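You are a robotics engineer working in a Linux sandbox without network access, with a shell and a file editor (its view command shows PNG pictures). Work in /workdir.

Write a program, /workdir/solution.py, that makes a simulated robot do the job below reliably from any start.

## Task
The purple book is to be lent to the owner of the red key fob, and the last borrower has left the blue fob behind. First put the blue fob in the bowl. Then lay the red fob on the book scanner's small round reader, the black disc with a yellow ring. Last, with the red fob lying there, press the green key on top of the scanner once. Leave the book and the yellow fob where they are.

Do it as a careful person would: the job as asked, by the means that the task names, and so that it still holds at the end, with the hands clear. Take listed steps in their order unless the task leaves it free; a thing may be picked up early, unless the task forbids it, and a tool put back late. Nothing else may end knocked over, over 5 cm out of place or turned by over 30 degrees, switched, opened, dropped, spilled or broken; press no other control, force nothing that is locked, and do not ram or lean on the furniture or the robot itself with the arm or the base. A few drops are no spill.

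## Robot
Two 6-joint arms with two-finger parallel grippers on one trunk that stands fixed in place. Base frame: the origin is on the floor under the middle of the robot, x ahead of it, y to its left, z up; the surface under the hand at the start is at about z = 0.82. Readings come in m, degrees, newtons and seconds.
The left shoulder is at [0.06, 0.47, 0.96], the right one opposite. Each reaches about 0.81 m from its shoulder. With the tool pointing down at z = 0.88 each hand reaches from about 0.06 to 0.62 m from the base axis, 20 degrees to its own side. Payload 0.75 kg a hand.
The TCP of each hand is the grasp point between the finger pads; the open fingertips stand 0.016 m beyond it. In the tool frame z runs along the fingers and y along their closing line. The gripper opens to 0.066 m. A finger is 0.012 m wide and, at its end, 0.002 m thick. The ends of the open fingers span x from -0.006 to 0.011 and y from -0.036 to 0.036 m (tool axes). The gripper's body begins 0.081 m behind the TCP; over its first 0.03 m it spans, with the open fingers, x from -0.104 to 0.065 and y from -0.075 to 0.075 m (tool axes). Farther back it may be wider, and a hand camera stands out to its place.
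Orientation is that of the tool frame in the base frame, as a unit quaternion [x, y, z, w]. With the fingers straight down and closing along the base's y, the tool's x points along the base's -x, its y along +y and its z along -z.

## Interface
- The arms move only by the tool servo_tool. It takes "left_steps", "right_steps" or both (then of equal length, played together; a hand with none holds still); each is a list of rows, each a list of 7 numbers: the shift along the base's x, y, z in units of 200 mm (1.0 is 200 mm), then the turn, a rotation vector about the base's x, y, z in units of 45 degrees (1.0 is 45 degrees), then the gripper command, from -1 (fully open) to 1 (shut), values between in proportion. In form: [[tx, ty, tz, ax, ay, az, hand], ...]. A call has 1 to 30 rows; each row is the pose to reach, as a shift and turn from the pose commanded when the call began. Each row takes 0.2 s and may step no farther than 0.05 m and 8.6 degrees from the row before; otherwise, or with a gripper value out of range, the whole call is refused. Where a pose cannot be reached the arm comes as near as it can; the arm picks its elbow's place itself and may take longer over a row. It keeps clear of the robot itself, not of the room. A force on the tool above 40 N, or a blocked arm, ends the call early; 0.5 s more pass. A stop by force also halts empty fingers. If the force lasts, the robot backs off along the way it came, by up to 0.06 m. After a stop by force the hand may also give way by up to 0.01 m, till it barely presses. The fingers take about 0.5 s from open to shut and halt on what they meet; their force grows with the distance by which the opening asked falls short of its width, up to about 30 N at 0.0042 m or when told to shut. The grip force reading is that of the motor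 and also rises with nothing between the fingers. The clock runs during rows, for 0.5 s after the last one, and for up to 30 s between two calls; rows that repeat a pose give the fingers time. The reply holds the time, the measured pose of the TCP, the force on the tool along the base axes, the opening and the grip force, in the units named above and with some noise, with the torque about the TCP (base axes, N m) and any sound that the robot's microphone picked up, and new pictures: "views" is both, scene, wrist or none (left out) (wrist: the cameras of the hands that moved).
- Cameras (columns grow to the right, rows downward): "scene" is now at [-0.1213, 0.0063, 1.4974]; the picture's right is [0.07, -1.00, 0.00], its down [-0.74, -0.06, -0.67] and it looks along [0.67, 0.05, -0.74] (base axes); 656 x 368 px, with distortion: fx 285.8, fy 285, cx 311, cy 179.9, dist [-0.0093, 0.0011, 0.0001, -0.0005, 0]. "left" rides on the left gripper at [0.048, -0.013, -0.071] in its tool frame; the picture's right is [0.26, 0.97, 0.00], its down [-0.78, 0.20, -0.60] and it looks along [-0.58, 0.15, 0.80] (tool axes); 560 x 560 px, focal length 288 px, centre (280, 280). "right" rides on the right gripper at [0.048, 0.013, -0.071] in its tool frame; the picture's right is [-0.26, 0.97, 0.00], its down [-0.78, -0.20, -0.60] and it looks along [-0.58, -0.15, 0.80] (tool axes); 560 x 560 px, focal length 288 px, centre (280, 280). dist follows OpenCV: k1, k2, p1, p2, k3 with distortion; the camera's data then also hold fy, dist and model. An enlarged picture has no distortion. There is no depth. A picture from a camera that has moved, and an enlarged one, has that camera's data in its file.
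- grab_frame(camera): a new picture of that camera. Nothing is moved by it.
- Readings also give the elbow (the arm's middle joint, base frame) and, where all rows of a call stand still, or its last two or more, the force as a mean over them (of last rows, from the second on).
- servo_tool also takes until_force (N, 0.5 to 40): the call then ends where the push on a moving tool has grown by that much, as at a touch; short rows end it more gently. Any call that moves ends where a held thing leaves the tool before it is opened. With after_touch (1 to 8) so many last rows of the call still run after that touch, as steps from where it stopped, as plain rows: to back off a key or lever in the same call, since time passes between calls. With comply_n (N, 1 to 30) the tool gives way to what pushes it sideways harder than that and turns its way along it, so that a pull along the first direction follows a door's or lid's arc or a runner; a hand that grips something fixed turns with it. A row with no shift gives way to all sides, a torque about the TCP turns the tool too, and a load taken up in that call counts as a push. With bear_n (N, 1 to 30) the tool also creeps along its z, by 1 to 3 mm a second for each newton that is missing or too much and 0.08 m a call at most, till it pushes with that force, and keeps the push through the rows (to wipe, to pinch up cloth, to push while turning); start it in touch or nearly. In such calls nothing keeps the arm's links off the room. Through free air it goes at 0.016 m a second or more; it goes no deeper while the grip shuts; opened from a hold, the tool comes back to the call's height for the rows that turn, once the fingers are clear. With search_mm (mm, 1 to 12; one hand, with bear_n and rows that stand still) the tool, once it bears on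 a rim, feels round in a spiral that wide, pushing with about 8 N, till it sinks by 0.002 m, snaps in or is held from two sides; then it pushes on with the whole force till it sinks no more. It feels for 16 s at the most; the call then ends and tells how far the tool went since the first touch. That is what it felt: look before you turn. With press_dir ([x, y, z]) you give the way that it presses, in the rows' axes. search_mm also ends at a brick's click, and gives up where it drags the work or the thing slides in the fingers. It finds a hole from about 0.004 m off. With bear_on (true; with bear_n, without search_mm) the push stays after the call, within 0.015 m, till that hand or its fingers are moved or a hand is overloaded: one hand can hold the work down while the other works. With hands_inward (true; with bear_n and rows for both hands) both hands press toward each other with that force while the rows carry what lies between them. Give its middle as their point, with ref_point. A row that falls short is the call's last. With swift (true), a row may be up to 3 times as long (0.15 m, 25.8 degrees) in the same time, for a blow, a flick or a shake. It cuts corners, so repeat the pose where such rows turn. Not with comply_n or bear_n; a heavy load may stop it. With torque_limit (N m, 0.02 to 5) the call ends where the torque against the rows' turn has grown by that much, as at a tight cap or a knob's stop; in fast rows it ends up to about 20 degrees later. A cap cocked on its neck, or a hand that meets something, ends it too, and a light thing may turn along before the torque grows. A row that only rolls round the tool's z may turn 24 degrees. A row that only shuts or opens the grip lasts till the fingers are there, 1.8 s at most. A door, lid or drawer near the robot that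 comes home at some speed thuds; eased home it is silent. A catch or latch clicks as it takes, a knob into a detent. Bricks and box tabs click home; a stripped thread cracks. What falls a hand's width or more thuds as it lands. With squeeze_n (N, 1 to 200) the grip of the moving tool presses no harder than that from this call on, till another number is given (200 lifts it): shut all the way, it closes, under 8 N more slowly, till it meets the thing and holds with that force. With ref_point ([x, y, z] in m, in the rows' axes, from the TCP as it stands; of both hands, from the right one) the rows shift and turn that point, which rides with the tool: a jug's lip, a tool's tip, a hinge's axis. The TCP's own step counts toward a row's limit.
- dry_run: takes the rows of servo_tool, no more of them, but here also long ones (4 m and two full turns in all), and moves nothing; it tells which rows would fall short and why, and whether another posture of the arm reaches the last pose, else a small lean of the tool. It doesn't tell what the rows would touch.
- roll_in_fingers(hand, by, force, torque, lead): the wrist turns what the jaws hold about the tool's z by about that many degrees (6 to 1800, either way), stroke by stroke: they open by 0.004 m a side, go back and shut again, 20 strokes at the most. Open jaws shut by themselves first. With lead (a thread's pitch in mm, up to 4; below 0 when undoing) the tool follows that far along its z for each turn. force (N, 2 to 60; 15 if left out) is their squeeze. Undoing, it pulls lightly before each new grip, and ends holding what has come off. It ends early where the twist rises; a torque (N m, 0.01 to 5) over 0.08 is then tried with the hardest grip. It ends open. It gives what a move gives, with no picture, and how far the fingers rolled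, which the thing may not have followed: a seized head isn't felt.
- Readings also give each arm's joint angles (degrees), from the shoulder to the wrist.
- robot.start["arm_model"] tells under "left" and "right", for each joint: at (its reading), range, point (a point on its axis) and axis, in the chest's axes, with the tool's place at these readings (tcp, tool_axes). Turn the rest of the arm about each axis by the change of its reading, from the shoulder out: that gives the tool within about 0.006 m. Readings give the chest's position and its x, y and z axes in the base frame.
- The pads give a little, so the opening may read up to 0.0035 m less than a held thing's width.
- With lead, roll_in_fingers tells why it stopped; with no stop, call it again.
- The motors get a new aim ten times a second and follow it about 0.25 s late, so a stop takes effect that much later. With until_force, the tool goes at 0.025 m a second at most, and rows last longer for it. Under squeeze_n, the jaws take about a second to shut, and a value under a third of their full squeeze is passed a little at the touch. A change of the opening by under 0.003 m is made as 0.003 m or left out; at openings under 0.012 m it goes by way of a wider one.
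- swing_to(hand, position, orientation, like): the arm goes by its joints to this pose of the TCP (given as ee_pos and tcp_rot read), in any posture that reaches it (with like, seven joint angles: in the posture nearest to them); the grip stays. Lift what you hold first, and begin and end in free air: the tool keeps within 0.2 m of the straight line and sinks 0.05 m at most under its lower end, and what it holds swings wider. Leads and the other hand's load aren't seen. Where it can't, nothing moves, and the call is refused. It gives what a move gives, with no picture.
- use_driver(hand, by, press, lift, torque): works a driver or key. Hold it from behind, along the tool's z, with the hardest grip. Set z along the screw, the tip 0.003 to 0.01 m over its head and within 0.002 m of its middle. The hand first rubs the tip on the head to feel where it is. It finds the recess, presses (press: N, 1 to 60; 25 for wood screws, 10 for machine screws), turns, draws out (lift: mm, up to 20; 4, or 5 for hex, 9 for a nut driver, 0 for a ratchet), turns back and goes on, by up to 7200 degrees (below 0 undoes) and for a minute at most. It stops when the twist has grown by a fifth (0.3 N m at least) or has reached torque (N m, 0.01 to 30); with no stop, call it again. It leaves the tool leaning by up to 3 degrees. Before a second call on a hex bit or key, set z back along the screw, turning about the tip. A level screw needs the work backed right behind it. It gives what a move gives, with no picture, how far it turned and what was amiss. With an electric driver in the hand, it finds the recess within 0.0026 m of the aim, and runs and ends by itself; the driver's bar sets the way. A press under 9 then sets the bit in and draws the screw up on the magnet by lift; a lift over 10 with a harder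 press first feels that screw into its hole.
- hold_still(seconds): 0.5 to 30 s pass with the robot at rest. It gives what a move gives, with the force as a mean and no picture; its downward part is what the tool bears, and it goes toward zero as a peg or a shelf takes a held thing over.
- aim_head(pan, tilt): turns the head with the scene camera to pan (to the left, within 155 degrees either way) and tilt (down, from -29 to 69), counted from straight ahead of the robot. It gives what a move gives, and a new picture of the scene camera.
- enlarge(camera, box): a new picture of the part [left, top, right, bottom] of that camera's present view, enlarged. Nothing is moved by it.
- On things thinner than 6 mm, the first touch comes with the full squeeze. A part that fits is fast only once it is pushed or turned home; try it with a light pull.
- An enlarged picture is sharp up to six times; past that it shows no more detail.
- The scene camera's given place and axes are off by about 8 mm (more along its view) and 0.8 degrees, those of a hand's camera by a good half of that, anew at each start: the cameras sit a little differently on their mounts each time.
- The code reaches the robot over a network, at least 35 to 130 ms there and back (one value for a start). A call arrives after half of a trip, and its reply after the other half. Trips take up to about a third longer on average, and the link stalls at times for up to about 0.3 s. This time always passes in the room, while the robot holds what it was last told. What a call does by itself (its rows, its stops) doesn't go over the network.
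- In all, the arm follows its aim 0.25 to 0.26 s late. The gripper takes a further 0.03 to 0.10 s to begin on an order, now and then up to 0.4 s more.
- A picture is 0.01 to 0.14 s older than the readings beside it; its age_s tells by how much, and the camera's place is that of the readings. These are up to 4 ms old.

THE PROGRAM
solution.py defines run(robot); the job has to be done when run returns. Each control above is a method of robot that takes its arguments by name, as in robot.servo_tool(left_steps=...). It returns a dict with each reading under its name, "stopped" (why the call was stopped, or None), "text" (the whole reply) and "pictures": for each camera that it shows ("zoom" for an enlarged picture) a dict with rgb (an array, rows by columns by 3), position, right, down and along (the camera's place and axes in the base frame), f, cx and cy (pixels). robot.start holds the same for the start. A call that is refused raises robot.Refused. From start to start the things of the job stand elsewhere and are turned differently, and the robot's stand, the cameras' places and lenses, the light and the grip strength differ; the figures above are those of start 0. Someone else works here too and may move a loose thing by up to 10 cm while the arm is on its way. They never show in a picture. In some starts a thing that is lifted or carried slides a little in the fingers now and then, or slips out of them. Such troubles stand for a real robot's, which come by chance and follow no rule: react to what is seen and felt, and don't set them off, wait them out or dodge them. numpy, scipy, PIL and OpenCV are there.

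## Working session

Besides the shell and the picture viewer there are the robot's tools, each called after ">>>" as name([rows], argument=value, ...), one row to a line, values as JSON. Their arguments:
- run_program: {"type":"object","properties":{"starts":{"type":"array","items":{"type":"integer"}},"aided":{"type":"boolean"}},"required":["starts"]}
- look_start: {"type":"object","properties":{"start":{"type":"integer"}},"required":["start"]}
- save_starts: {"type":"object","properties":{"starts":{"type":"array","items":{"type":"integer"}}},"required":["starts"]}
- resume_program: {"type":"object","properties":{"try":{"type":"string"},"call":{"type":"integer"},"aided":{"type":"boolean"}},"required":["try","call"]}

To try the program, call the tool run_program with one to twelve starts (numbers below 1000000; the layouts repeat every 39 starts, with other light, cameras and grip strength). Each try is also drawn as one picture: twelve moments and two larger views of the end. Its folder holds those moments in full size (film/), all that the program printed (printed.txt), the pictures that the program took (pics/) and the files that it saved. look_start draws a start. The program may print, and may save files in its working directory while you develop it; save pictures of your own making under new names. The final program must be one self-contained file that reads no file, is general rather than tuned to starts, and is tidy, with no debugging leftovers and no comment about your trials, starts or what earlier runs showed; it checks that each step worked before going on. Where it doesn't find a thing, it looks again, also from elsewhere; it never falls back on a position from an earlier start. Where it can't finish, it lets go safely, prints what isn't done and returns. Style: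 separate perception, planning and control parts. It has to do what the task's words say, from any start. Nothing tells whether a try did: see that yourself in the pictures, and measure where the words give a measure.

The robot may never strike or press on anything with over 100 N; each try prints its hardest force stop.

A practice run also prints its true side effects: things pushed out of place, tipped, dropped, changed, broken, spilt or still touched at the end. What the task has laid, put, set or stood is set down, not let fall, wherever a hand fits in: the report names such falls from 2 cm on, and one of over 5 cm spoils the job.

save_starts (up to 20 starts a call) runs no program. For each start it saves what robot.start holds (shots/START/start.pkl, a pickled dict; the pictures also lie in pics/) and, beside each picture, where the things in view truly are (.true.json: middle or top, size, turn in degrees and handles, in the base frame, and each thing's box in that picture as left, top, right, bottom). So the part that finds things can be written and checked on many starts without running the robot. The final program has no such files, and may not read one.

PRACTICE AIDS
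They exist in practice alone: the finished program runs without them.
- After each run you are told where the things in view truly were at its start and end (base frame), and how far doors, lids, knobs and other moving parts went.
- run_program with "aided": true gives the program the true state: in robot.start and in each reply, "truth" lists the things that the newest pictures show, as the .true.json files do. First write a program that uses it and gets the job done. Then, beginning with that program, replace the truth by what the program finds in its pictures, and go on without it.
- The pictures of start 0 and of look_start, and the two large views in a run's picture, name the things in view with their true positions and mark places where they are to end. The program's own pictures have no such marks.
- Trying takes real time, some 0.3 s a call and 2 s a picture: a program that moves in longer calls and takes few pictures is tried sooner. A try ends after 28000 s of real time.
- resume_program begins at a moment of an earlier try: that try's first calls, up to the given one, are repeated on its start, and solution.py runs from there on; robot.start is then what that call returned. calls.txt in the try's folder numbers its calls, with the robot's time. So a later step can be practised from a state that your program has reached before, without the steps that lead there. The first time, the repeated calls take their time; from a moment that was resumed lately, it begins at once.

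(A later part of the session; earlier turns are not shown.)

View /workdir/pics/m0.png

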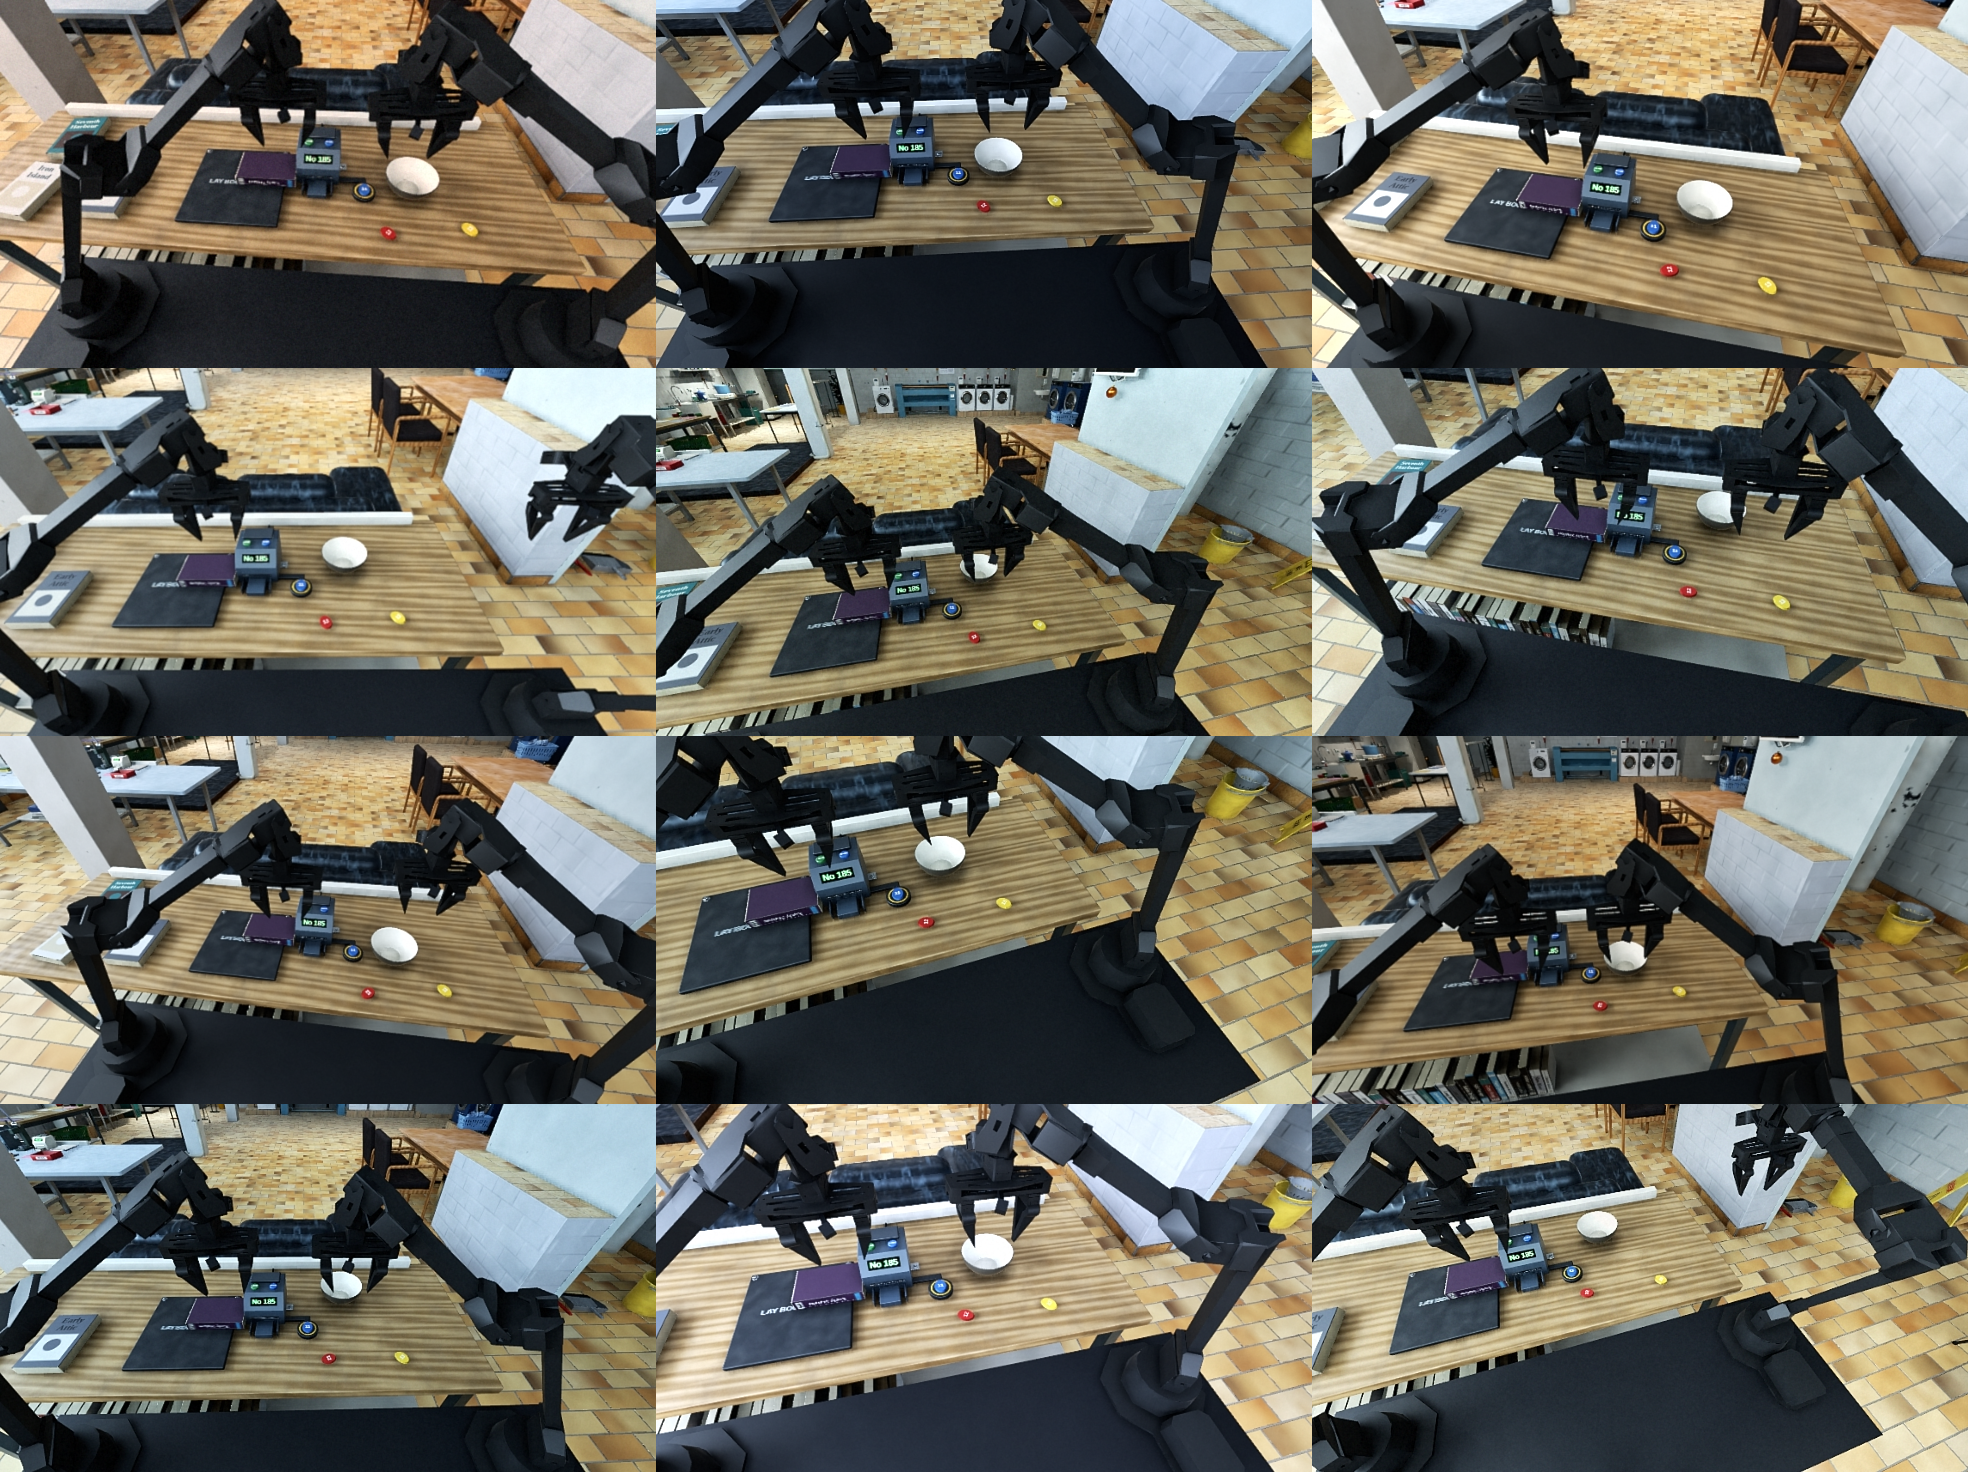

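View /workdir/pics/m1.png

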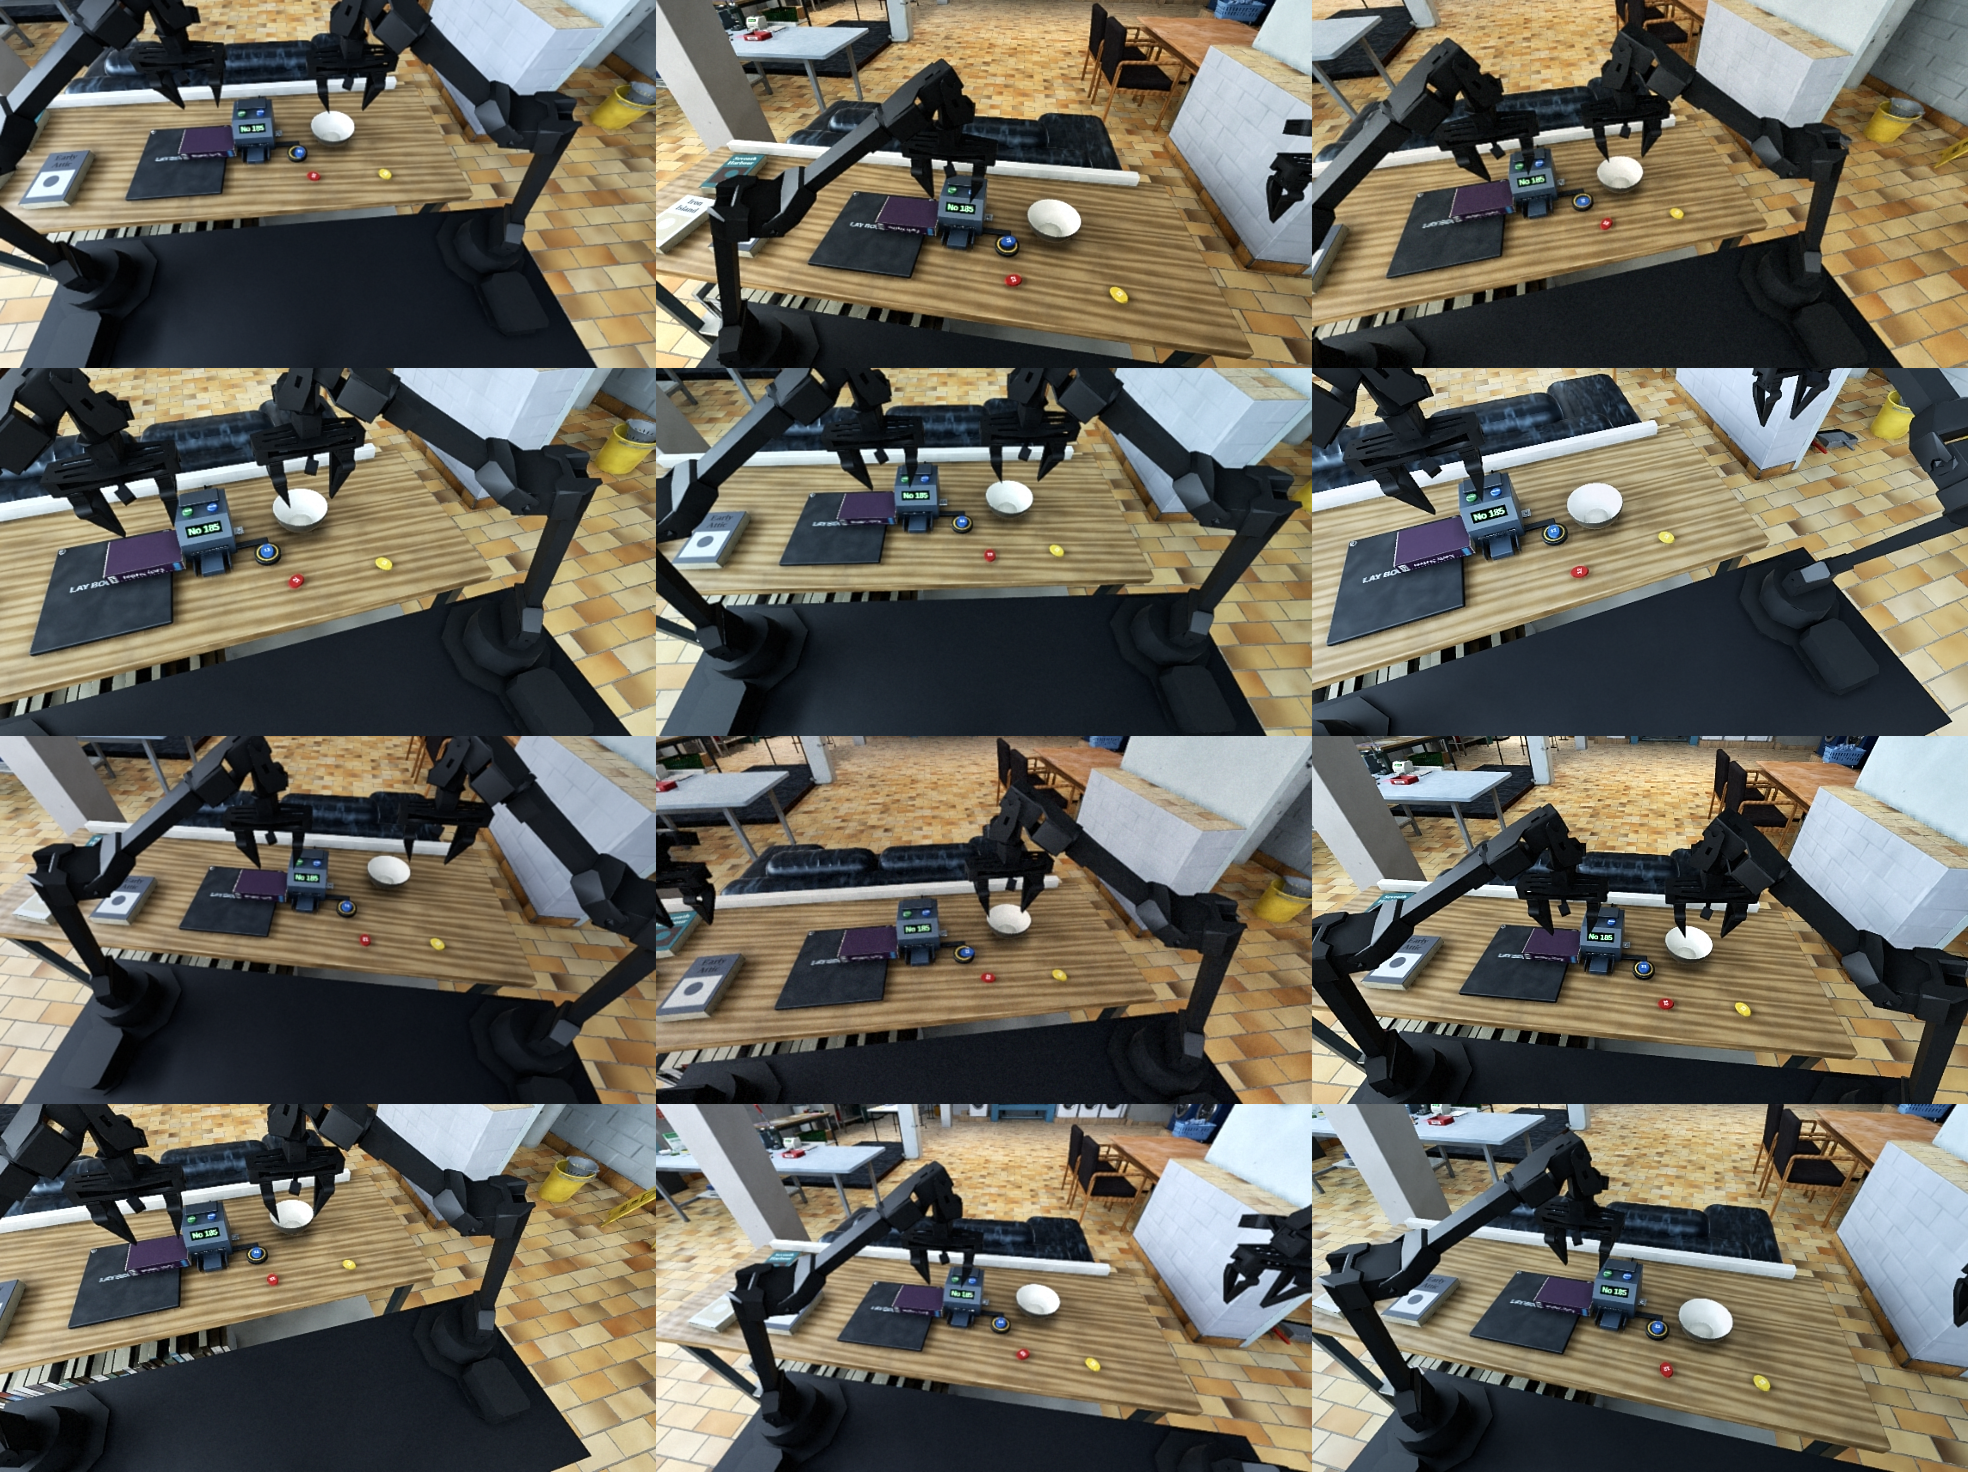

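```bash
cd /workdir; mkdir -p dev; cat > dev/lib0.py <<'E'
import numpy as np, pickle
from scipy.spatial.transform import Rotation as Rot
DOWN=Rot.from_quat([0,1,0,0])
LOG=[]
class Arm:
    def __init__(s,robot,side,st):
        s.r=robot;s.side=side;s.st=st;s.g=-1.0
    @property
    def p(s): return np.array(s.st['last'][s.side+'_ee_pos'])
    @property
    def R(s): return Rot.from_quat(s.st['last'][s.side+'_tcp_rot'])
    def step(s,d,rv=np.zeros(3),g=None,v=0.03,views=None,hold=0,**kw):
        if g is not None: s.g=g
        n=int(max(1,np.ceil(np.linalg.norm(d)/v),np.ceil(np.degrees(np.linalg.norm(rv))/7)))
        rows=[list(map(float,np.r_[np.array(d)*k/n/0.2,np.degrees(rv)*k/n/45,s.g])) for k in range(1,n+1)]
        rows+=[rows[-1]]*hold
        if views: kw['views']=views
        r=s.r.servo_tool(**{s.side+'_steps':rows},**kw)
        s.st['last']=r; LOG.append(r)
        print(s.side,'t',r['clock'],'d',np.round(d,4),'p',r[s.side+'_ee_pos'],'rv',np.round(np.degrees((s.R*DOWN.inv()).as_rotvec()),1),'F',r[s.side+'_contact_force'],'w',r[s.side+'_width'],r[s.side+'_finger_force'],r['stopped'])
        return r
    def go(s,p,R=None,**kw):
        rv=np.zeros(3) if R is None else (R*s.R.inv()).as_rotvec()
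        return s.step(np.array(p)-s.p,rv,**kw)
def yaw(a): return Rot.from_euler('z',a,degrees=True)*DOWN
def dump(): pickle.dump(LOG,open('log.pkl','wb'))
E
cat dev/lib0.py > solution.py; cat >> solution.py <<'E'
def run(robot):
    st={'last':robot.start}
    L=Arm(robot,'left',st);R=Arm(robot,'right',st)
    L.go([0.3,0.42,1.16]);R.go([0.3,-0.42,1.16])
    r=robot.aim_head(pan=-3,tilt=48);LOG.append(r);print(r['text'])
    r=robot.enlarge(camera='scene',box=[240,100,420,240]);LOG.append(r);print(r['text'],{k:(v.shape if k=='rgb' else v) for k,v in r['pictures']['zoom'].items()})
    for z in (1.05,0.95,0.90):
        R.go([0.44,-0.11,z],yaw(0));R.go([0.44,-0.11,z],yaw(0),views='both')
    R.step([0,0,0],g=0,hold=3,views='wrist')
    R.step([0,0,0.1],g=1,hold=3,views='wrist')
    R.go([0.3,-0.17,0.98],yaw(0),g=-1)
    R.go([0.3,-0.17,0.88],yaw(0),g=-1,views='both')
    R.go([0.3,-0.3,1.1],yaw(0),g=-1)
    L.go([0.533,0.06,1.08],yaw(0),g=1,views='both')
    r=L.go([0.533,0.06,1.0],yaw(0),g=1,views='both')
    print(r['text'])
    dump()
E
```

```text
(no output)
```

>>> run_program(starts=[0], aided=true)

```text
start 0: the program ran to its end; ended at 27 s after 17 calls; force stops 0; side effects: none; picture: runs/003_start0/film.png
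truly, at the start (base frame, m): library fob middle [0.44, -0.11, 0.839], turned -90.0 degrees; cereal bowl middle [0.465, -0.243, 0.854], turned 149.0 degrees; library fob middle [0.304, -0.169, 0.824], turned -39.0 degrees; book scanner fob reader top [0.44, -0.11, 0.835], turned -90.0 degrees; book scanner lend key middle [0.533, 0.06, 0.936], slid to -0.0 (shut 0.0, open 0.004); book scanner return key middle [0.533, 0.0, 0.936], slid to -0.0 (shut 0.0, open 0.004); book middle [0.498, 0.185, 0.851], turned 90.0 degrees; library fob middle [0.33, -0.39, 0.824], turned -50.0 degrees
truly, at the end (base frame, m): library fob middle [0.44, -0.11, 0.839], turned -90.0 degrees; cereal bowl middle [0.465, -0.243, 0.854], turned 149.0 degrees; library fob middle [0.304, -0.169, 0.824], turned -39.0 degrees; book scanner fob reader top [0.44, -0.11, 0.835], turned -90.0 degrees; book scanner lend key middle [0.533, 0.06, 0.936], slid to -0.0 (shut 0.0, open 0.004); book scanner return key middle [0.533, 0.0, 0.936], slid to -0.0 (shut 0.0, open 0.004); book middle [0.498, 0.185, 0.851], turned 90.0 degrees; library fob middle [0.33, -0.39, 0.824], turned -50.0 degrees
truly, parts that move: book scanner lend key slides from 0 (shut) to 4 (open) mm: -0 at the start, -0 to -0 on the way, -0 at the end; book scanner return key slides from 0 (shut) to 4 (open) mm: -0 at the start, -0 to -0 on the way, -0 at the end
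0.113, 1.0475] rv [-0.1 -0.5 -0.1] F [-22.2, -22.6, -13.8] w 0.0659 0.2 None
right t 10.5 d [0.0053 0.003  0.0025] p [0.4395, -0.1086, 1.0495] rv [-0.3 -0.5 -0.2] F [-22.7, -20.8, -12.6] w 0.0659 0.1 None
right t 11.9 d [ 0.0005 -0.0014 -0.0995] p [0.4381, -0.1089, 0.9318] rv [-1.1  1.6  0. ] F [20.7, 19.7, 2.1] w 0.0659 0.2 None
right t 12.8 d [ 0.0019 -0.0011  0.0182] p [0.4391, -0.1108, 0.9454] rv [-0.3  0.5  0.1] F [10.3, 9.5, -1.6] w 0.0659 0.0 None
right t 13.8 d [ 0.0009  0.0008 -0.0454] p [0.4413, -0.1102, 0.9119] rv [ 0.8 -0.9  0.1] F [15.1, 14.3, 1.8] w 0.0659 0.1 None
right t 14.7 d [-0.0013  0.0002 -0.0119] p [0.4415, -0.1103, 0.9093] rv [ 0.9 -1.   0.1] F [2.0, 1.9, 1.9] w 0.0659 0.1 None
right t 16.2 d [0 0 0] p [0.4415, -0.1111, 0.9092] rv [ 0.6 -1.   0.1] F [-3.1, -2.4, 1.3] w 0.0329 0.0 None
right t 18.2 d [0.  0.  0.1] p [0.4409, -0.1113, 1.0056] rv [ 0.5 -0.3  0.1] F [-14.6, -14.6, -8.9] w 0.0 23.3 None
right t 20.0 d [-0.1409 -0.0587 -0.0256] p [0.3034, -0.1681, 0.9793] rv [-0.6  0.1 -0.1] F [11.7, 13.3, 2.5] w 0.0656 0.0 None
right t 21.3 d [-0.0034 -0.0019 -0.0993] p [0.2984, -0.1715, 0.8952] rv [ 1.1 -1.1  0.1] F [1.4, 2.1, 6.5] w 0.0656 0.2 None
right t 23.7 d [ 0.0016 -0.1285  0.2048] p [0.3003, -0.2978, 1.0854] rv [-0.8  1.1  0. ] F [0.7, 1.8, -8.4] w 0.0656 0.1 None
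left t 26.5 d [ 0.2307 -0.3624 -0.0826] p [0.46, 0.1698, 1.1024] rv [ 0.  -0.1 -0.5] F [-8.4, 6.2, -3.0] w 0.0 22.8 None
left t 27.3 d [ 0.073  -0.1098 -0.1024] p [0.4609, 0.1676, 1.0998] rv [ 0.  -0.2 -0.5] F [-4.7, 4.7, -0.4] w 0.0 23.1 None
clock: 27.3
left_ee_pos: [0.4609, 0.1676, 1.0998]
left_tcp_rot: [0.004, 1.0, 0.0, 0.002]
left_contact_force: [-4.7, 4.7, -0.4]
left_moment: [-0.26, -0.23, -0.09]
left_width: 0.0
left_finger_force: 23.1
left_joint angles: [37.0, 43.9, 0.0, 12.9, -0.1, 123.1, 36.5]
left_elbow: [0.2602, 0.319, 1.1352]
left hand out of reach, approached as far as the arm can: row 1 (row 1: joint 5 at its end (1 is at the shoulder); short by 0.024 m and 0.0 degrees)
right_ee_pos: [0.3003, -0.2983, 1.0872]
right_tcp_rot: [0.001, 1.0, -0.006, -0.009]
right_contact_force: [2.2, 2.5, -5.8]
right_moment: [0.11, -0.31, -0.04]
right_width: 0.0656
right_finger_force: 0.1
right_joint angles: [35.5, -11.1, 0.0, 97.0, 0.1, 95.3, 35.5]
right_elbow: [0.061, -0.4698, 1.266]
left joints allow a turn about the tool's z of: [210.0, -130.0]
chest position: [0.0, 0.0002, 0.96]
chest axes: [[1.0, 0.0, 0.0], [0.0, 1.0, 0.0], [0.0, 0.0, 1.0]]
head pan, tilt: [-2.9, 48.1]
```

```bash
cd /workdir/runs/003_start0; ls . pics; head -c 3500 printed.txt; cat calls.txt | cut -c1-200
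```

```text
.:
calls.txt
film
film.png
log.pkl
pics
printed.txt
solution.py

pics:
000_left.json
000_left.png
000_right.json
000_right.png
000_scene.json
000_scene.png
004_scene.json
004_scene.png
005_zoom.json
005_zoom.png
007_right.json
007_right.png
007_scene.json
007_scene.png
009_right.json
009_right.png
009_scene.json
009_scene.png
011_right.json
011_right.png
011_scene.json
011_scene.png
012_right.json
012_right.png
013_right.json
013_right.png
016_right.json
016_right.png
016_scene.json
016_scene.png
018_left.json
018_left.png
018_scene.json
018_scene.png
019_left.json
019_left.png
019_scene.json
019_scene.png
left t 3.0 d [ 0.023   0.3332 -0.0048] p [0.3044, 0.4202, 1.163] rv [ 0.1  1.  -0.2] F [11.7, -3.1, 9.0] w 0.0659 0.1 None
right t 5.5 d [ 0.0454 -0.2833 -0.006 ] p [0.3041, -0.4207, 1.1616] rv [0.2 1.4 0.2] F [12.7, 2.7, 10.9] w 0.0659 0.1 None
clock: 6.6
left_ee_pos: [0.3038, 0.4218, 1.1623]
left_tcp_rot: [0.0, 1.0, 0.0, -0.01]
left_contact_force: [9.4, -2.7, 7.1]
left_moment: [0.05, -0.1, 0.11]
left_width: 0.0659
left_finger_force: 0.1
left_joint angles: [11.0, -17.1, 0.0, 88.1, 0.2, 110.2, 11.0]
left_elbow: [0.0292, 0.476, 1.264]
right_ee_pos: [0.3041, -0.4218, 1.1612]
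right_tcp_rot: [0.0, 1.0, 0.002, -0.012]
right_contact_force: [12.8, 3.4, 10.5]
right_moment: [-0.14, 0.07, -0.06]
right_width: 0.0659
right_finger_force: 0.1
right_joint angles: [10.8, -17.0, 0.0, 88.1, 0.5, 110.2, 10.9]
right_elbow: [0.03, -0.4759, 1.2642]
chest position: [0.0, 0.0002, 0.96]
chest axes: [[1.0, 0.0, 0.0], [0.0, 1.0, 0.0], [0.0, 0.0, 1.0]]
head pan, tilt: [-2.9, 48.1]
2.65 times; it has an f, cx and cy of its own {'position': array([-0.1214, -0.0044,  1.497 ]), 'right': array([-0.051 , -0.9987,  0.    ]), 'down': array([-0.7429,  0.0379, -0.6683]), 'along': array([ 0.6675, -0.0341, -0.7439]), 'f': 757.2, 'cx': 277.3, 'cy': 212.9, 'age_s': 0.103, 'rgb': (373, 656, 3)}
right t 9.8 d [ 0.1359  0.3107 -0.1116] p [0.4347, -0.113, 1.0475] rv [-0.1 -0.5 -0.1] F [-22.2, -22.6, -13.8] w 0.0659 0.2 None
right t 10.5 d [0.0053 0.003  0.0025] p [0.4395, -0.1086, 1.0495] rv [-0.3 -0.5 -0.2] F [-22.7, -20.8, -12.6] w 0.0659 0.1 None
right t 11.9 d [ 0.0005 -0.0014 -0.0995] p [0.4381, -0.1089, 0.9318] rv [-1.1  1.6  0. ] F [20.7, 19.7, 2.1] w 0.0659 0.2 None
right t 12.8 d [ 0.0019 -0.0011  0.0182] p [0.4391, -0.1108, 0.9454] rv [-0.3  0.5  0.1] F [10.3, 9.5, -1.6] w 0.0659 0.0 None
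right t 13.8 d [ 0.0009  0.0008 -0.0454] p [0.4413, -0.1102, 0.9119] rv [ 0.8 -0.9  0.1] F [15.1, 14.3, 1.8] w 0.0659 0.1 None
right t 14.7 d [-0.0013  0.0002 -0.0119] p [0.4415, -0.1103, 0.9093] rv [ 0.9 -1.   0.1] F [2.0, 1.9, 1.9] w 0.0659 0.1 None
right t 16.2 d [0 0 0] p [0.4415, -0.1111, 0.9092] rv [ 0.6 -1.   0.1] F [-3.1, -2.4, 1.3] w 0.0329 0.0 None
right t 18.2 d [0.  0.  0.1] p [0.4409, -0.1113, 1.0056] rv [ 0.5 -0.3  0.1] F [-14.6, -14.6, -8.9] w 0.0 23.3 None
right t 20.0 d [-0.1409 -0.0587 -0.0256] p [0.3034, -0.1681, 0.9793] rv [-0.6  0.1 -0.1] F [11.7, 13.3, 2.5] w 0.0656 0.0 None
right t 21.3 d [-0.0034 -0.0019 -0.0993] p [0.2984, -0.1715, 0.8952] rv [ 1.1 -1.1  0.1] F [1.4, 2.1, 6.5] w 0.0656 0.2 None
right t 23.7 d [ 0.0016 -0.1285  0.2048] p [0.3003, -0.2978, 1.0854] rv [-0.8  1.1  0. ] F [0.7, 1.8, -8.4] w 0.0656 0.1 None
left t 26.5 d [ 0.2307 -0.3624 -0.0826] p [0.46, 0.1698, 1.1024] rv [ 0.  -0.1 -0.5] F [-8.4, 6.2, -3.0] w 0.0 22.8 None
left t 27.3 d [ 0.073  -0.1098 -0.1024] p [0.4609, 0.1676, 1.0998] rv [ 0.  -0.2 -0.5] F [-4.7, 4.7, -0.4] w 0.0 23.1 None
clock: 27.3
left_ee_pos: [0.4609, 0.1676, 1.0998]
left_tcp_rot: [0.004, 1.0, 0.0, 0.002]
left_contact_force: [-4.7, 4.7, -0.4]
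left_moment: [-0.26, -0.23, -0.09]
left_width: 0.0
left_finger_force: 23.1
left_joint angles: [37.0, 43.9, 0.0, 12.9, -0.1, 123.1, 36.5]
left_elbow: [0.2602, 0.319, 1.1352]
left hand out of reach, approached as far as the arm can: row 1 (row 1: joint 5 at its end (1 is at the shoulder); short by 0.024 m and 0.0 degrees)
right_ee_pos: [0.3003, -0.2983, 1.0872]
right_tcp_rot: [0.001, 1.0, -0.006, -0.009]
right_contact_force: [2.2, 2.5, -5.8]
right_moment: [0.11, -0.31, -0.04]
right_width1 3.0 s servo_tool
2 5.5 s servo_tool
3 6.6 s aim_head
4 6.7 s enlarge
5 9.8 s servo_tool
6 10.5 s servo_tool
7 11.9 s servo_tool
8 12.8 s servo_tool
9 13.8 s servo_tool
10 14.7 s servo_tool
11 16.2 s servo_tool
12 18.2 s servo_tool
13 20.0 s servo_tool
14 21.3 s servo_tool
15 23.7 s servo_tool
16 26.5 s servo_tool
17 27.3 s servo_tool
```

View /workdir/runs/003_start0/film.png

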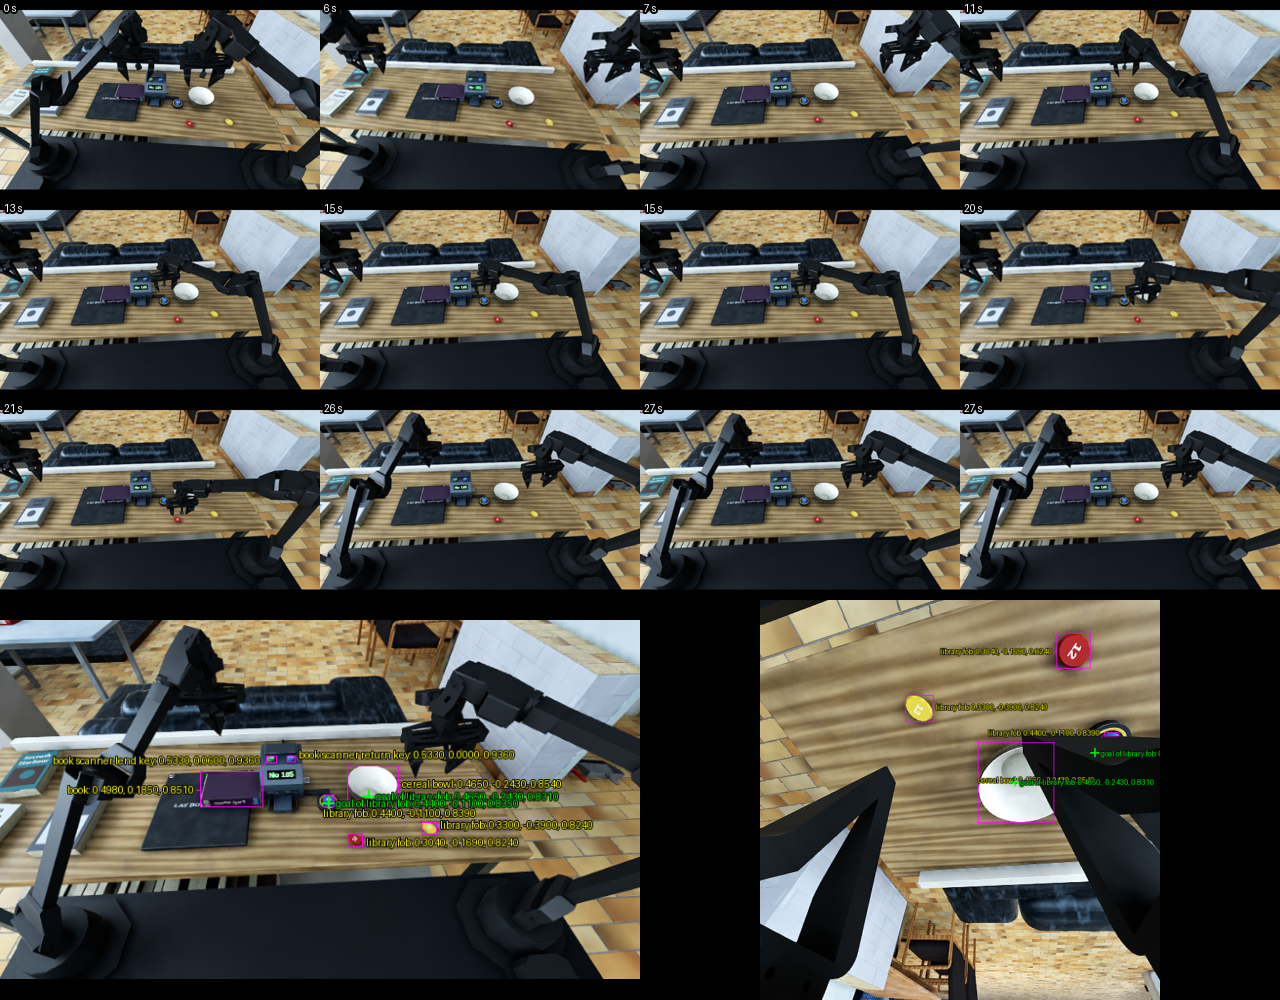

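```bash
cd /workdir; cat > dev/mont.py <<'E'
import sys
from PIL import Image, ImageDraw
def mont(files,out,cols=3,size=None):
    ims=[Image.open(f).convert('RGB') for f in files]
    if size: ims=[i.resize((size,int(i.height*size/i.width)),Image.LANCZOS) for i in ims]
    w=max(i.width for i in ims);h=max(i.height for i in ims)
    m=Image.new('RGB',(w*cols,h*((len(ims)+cols-1)//cols)))
    for k,(i,f) in enumerate(zip(ims,files)):
        ImageDraw.Draw(i).text((3,3),'/'.join(f.split('/')[-3:]),fill=(255,0,255))
        m.paste(i,(k%cols*w,k//cols*h))
    m.save(out)
if __name__=='__main__':
    mont(sys.argv[4:],sys.argv[1],int(sys.argv[2]),int(sys.argv[3]) or None)
E
P=runs/003_start0/pics; python3 dev/mont.py pics/a.png 3 0 $P/007_right.png $P/009_right.png $P/011_right.png $P/012_right.png $P/013_right.png $P/016_right.png
```

```text
(no output)
```

View /workdir/pics/a.png

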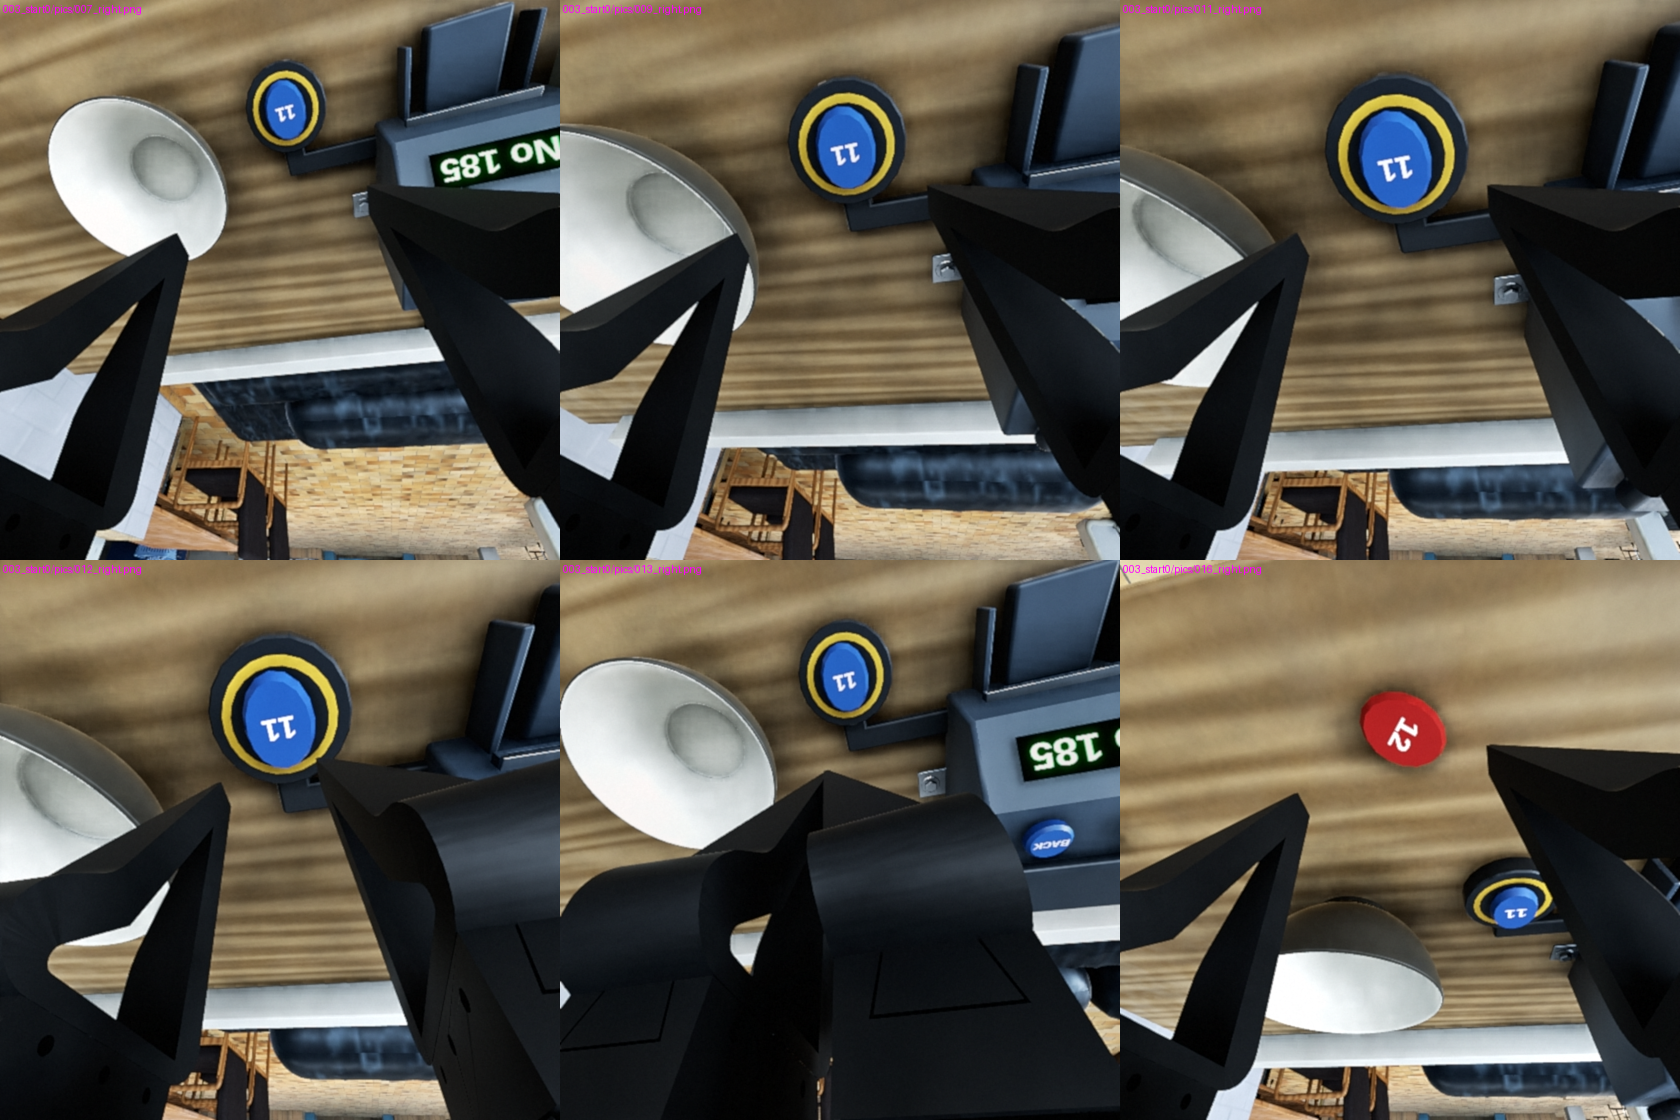

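View /workdir/runs/003_start0/pics/005_zoom.png

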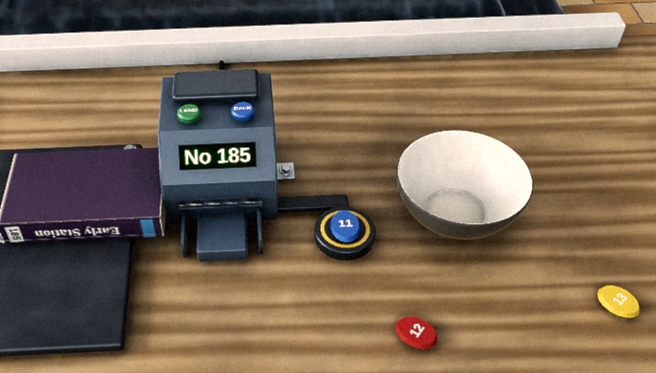

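```bash
cd /workdir; cat > dev/lib1.py <<'E'
import numpy as np, pickle
from scipy.spatial.transform import Rotation as Rot
LOG=[]
L1,L2,L3,BEND=0.3059,0.300,0.1998,11.23
SH={'left':np.array([0.06,0.47,0.96]),'right':np.array([0.06,-0.47,0.96])}
SG={'left':-1,'right':1}
def Rz(a): return Rot.from_euler('z',a,degrees=True).as_matrix()
def Ry(a): return Rot.from_euler('y',a,degrees=True).as_matrix()
def fk(side,q):
    s=SG[side];A=Rz(s*q[0]);F=A@Ry(q[1]+q[2]);R=F@Rz(s*q[3])@Ry(q[4])@Rz(s*q[5])
    return SH[side]+L1*(A@Ry(q[1]+BEND))[:,2]+L2*F[:,2]+L3*R[:,2],R
def ik(side,p,R):
    s=SG[side];w=p-L3*R[:,2]-SH[side];d=np.linalg.norm(w)
    if d>=L1+L2: return None
    az=np.degrees(np.arctan2(w[1],w[0]));b=np.arccos((d*d-L1*L1-L2*L2)/(2*L1*L2))
    up=np.degrees(np.arctan2(np.hypot(w[0],w[1]),w[2])-np.arctan2(L2*np.sin(b),L1+L2*np.cos(b)))
    q2=up-BEND;q3=np.degrees(b)+BEND
    W=(Rz(az)@Ry(q2+q3)).T@R
    a,bb,c=Rot.from_matrix(W).as_euler('ZYZ',degrees=True)
    return np.array([s*az,q2,q3,s*a,bb,s*c])
def lean(psi,th,flip=True): return Rz(psi)@Ry(180-th)@Rz(180 if flip else 0)
class Arm:
    def __init__(s,robot,side,st):
        s.r=robot;s.side=side;s.st=st;s.g=-1.0;s.cp=s.p;s.cR=s.R
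    @property
    def p(s): return np.array(s.st['last'][s.side+'_ee_pos'])
    @property
    def R(s): return Rot.from_quat(s.st['last'][s.side+'_tcp_rot']).as_matrix()
    @property
    def q(s): return np.delete(s.st['last'][s.side+'_joint angles'],2)
    def play(s,poses,hold=0,views=None,tag='',**kw):
        poses=list(poses)+[poses[-1]]*hold
        for i in range(0,len(poses),18):
            ch=poses[i:i+18]
            rows=[list(map(float,np.r_[(p-s.cp)/0.2,Rot.from_matrix(R@s.cR.T).as_rotvec(degrees=True)/45,s.g])) for p,R in ch]
            k=dict(kw)
            if views and i+18>=len(poses): k['views']=views
            r=s.r.servo_tool(**{s.side+'_steps':rows},**k)
            s.cp,s.cR=ch[-1];s.st['last']=r
            qc=ik(s.side,s.cp,s.cR)
            r['cmd']=(s.side,s.cp,s.cR,qc,tag);LOG.append(r)
            print(len(LOG),tag,s.side[0],r['clock'],'p',r[s.side+'_ee_pos'],'e',np.round((s.p-s.cp)*1e3,1),'dq',np.round(s.q-qc,1),'F',r[s.side+'_contact_force'],'w',r[s.side+'_width'],r[s.side+'_finger_force'],r['stopped'] or '',[l for l in r['text'].split('\n') if not l.startswith(('left_','right_','chest','head','clock')) and 'joints allow' not in l])
        return r
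    def line(s,p,R=None,v=0.03,g=None,**kw):
        if g is not None: s.g=g
        p=np.array(p,float);R=s.cR if R is None else R
        rv=Rot.from_matrix(R@s.cR.T).as_rotvec()
        n=int(max(1,np.ceil(np.linalg.norm(p-s.cp)/v),np.ceil(np.degrees(np.linalg.norm(rv))/7)))
        return s.play([(s.cp+(p-s.cp)*k/n,Rot.from_rotvec(rv*k/n).as_matrix()@s.cR) for k in range(1,n+1)],**kw)
    def by(s,d,**kw): return s.line(s.cp+np.array(d),**kw)
    def joint(s,p,R,g=None,**kw):
        if g is not None: s.g=g
        q0=ik(s.side,s.cp,s.cR);q1=ik(s.side,np.array(p,float),R)
        for n in range(1,200):
            ps=[fk(s.side,q0+(q1-q0)*k/n) for k in range(n+1)]
            if all(np.linalg.norm(a[0]-b[0])<0.035 and Rot.from_matrix(a[1]@b[1].T).magnitude()<np.radians(8) for a,b in zip(ps,ps[1:])): break
        return s.play(ps[1:],**kw)
def dump(): pickle.dump(LOG,open('log.pkl','wb'))
E
cat > dev/t1.py <<'E'
from lib1 import *
np.set_printoptions(suppress=True,precision=4,linewidth=150)
log=pickle.load(open('../runs/003_start0/log.pkl','rb'))
for r in log[4:]:
    q=np.delete(r['right_joint angles'],2);p,R=fk('right',q)
    Rr=Rot.from_quat(r['right_tcp_rot']).as_matrix()
    print((p-r['right_ee_pos'])*1e3,np.round(ik('right',np.array(r['right_ee_pos']),Rr)-q,2))
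for rd in [(0.44,-0.11),(0.44,-0.01),(0.44,0.04),(0.54,-0.01),(0.657,-0.132)]:
  for th in (20,30,40):
    print(rd,th,end=' ')
    for psi in (-20,0,20,35):
        R=lean(psi,th);q=ik('right',np.r_[rd,0.837]-0.016*R[:,2],R)
        print(None if q is None else np.round(q).astype(int),end=' ')
    print()
E
cd dev; python3 t1.py
```

```text
[-0.0126  0.4546 -0.1175] [-0.03 -0.04  0.05 -0.02  0.04  0.07]
[ 0.1297 -0.0774  0.1148] [ 0.02 -0.03  0.08 -0.   -0.04  0.14]
[-0.1515 -0.2232 -0.5754] [-0.02 -0.08  0.03  0.08 -0.1   0.06]
[-0.1589  0.4017  0.6897] [-0.07  0.03  0.07  0.07 -0.04 -0.09]
[-0.5772  0.2316  0.0898] [-0.04 -0.03  0.07 -0.05 -0.16  0.05]
[0.2531 0.0459 0.1415] [ 0.03 -0.03  0.07 -0.04 -0.03  0.02]
[-0.4136  0.5376  0.2268] [-0.04  0.04 -0.03 -0.1   0.04  0.11]
[ 0.1888  0.4199 -0.1968] [-0.06 -0.2   0.31  0.1  -0.18 -0.06]
[-0.183   0.0542  0.0711] [-0.04 -0.04  0.06  0.02 -0.11  0.04]
[0.1994 0.023  0.0606] [-0.02 -0.02  0.05  0.09 -0.03 -0.03]
[-0.3346  0.0255  0.126 ] [ 0.02 -0.02  0.04 -0.08 -0.12  0.12]
[0.0128 0.1399 0.1779] [ 0.02 -0.06  0.09 -0.06 -0.09  0.02]
[0.2665 0.3209 0.3926] [ 0.02 -0.06  0.13 -0.06 -0.04  0.14]
(0.44, -0.11) 20 [ 51  36  80 -22  60 -99] [  50   32   87  -20   50 -119] [  47   29   91  -13   42 -144] [  45   28   93   -5   39 -167] 
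(0.44, -0.11) 30 [ 55  35  84 -35  58 -87] [  53   30   94  -36   43 -103] [  49   26  100  -29   30 -128] [  46   25  103  -14   23 -158] 
(0.44, -0.11) 40 [ 59  36  87 -48  58 -75] [ 56  30  99 -55  41 -84] [ 51  25 108 -61  23 -96] [  46   23  111  -51   10 -121] 
(0.44, -0.01) 20 [ 57  55  44 -20  78 -99] [  56   48   57  -18   65 -117] [  54   44   65  -14   55 -139] [  53   42   68   -8   51 -159] 
(0.44, -0.01) 30 [ 61  54  49 -31  74 -92] [  59   45   66  -31   57 -106] [  57   39   76  -26   42 -127] [  54   37   81  -16   35 -150] 
(0.44, -0.01) 40 [ 64  54  52 -42  73 -84] [ 62  44  73 -46  53 -92] [  59   37   85  -47   34 -107] [  55   34   91  -38   21 -128] 
(0.44, 0.04) 20 None [  59   63   27  -17   80 -119] [  57   55   44  -13   66 -139] [  56   52   50   -8   60 -156] 
(0.44, 0.04) 30 None [  62   56   44  -29   67 -110] [  60   48   60  -24   51 -129] [  57   45   66  -16   42 -149] 
(0.44, 0.04) 40 None [ 65  54  53 -42  61 -98] [  62   45   70  -41   40 -112] [  58   41   77  -33   28 -132] 
(0.54, -0.01) 20 None None [  47   66   22   -9   74 -152] [  45   62   31   -4   68 -169] 
(0.54, -0.01) 30 None [  51   62   33  -25   67 -123] [  48   53   50  -18   51 -144] [  45   51   55   -7   45 -166] 
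(0.54, -0.01) 40 None [  53   56   48  -39   56 -110] [  50   48   64  -33   36 -129] [  46   45   69  -16   27 -157] 
(0.657, -0.132) 20 None None None None 
(0.657, -0.132) 30 None [  35   63   30  -19   63 -140] [  31   57   43   -7   51 -166] [ 28  57  43   4  50 172] 
(0.657, -0.132) 40 None [  36   55   50  -32   45 -126] [  32   50   60  -15   31 -158] [ 28  50  61   9  30 167] 
```

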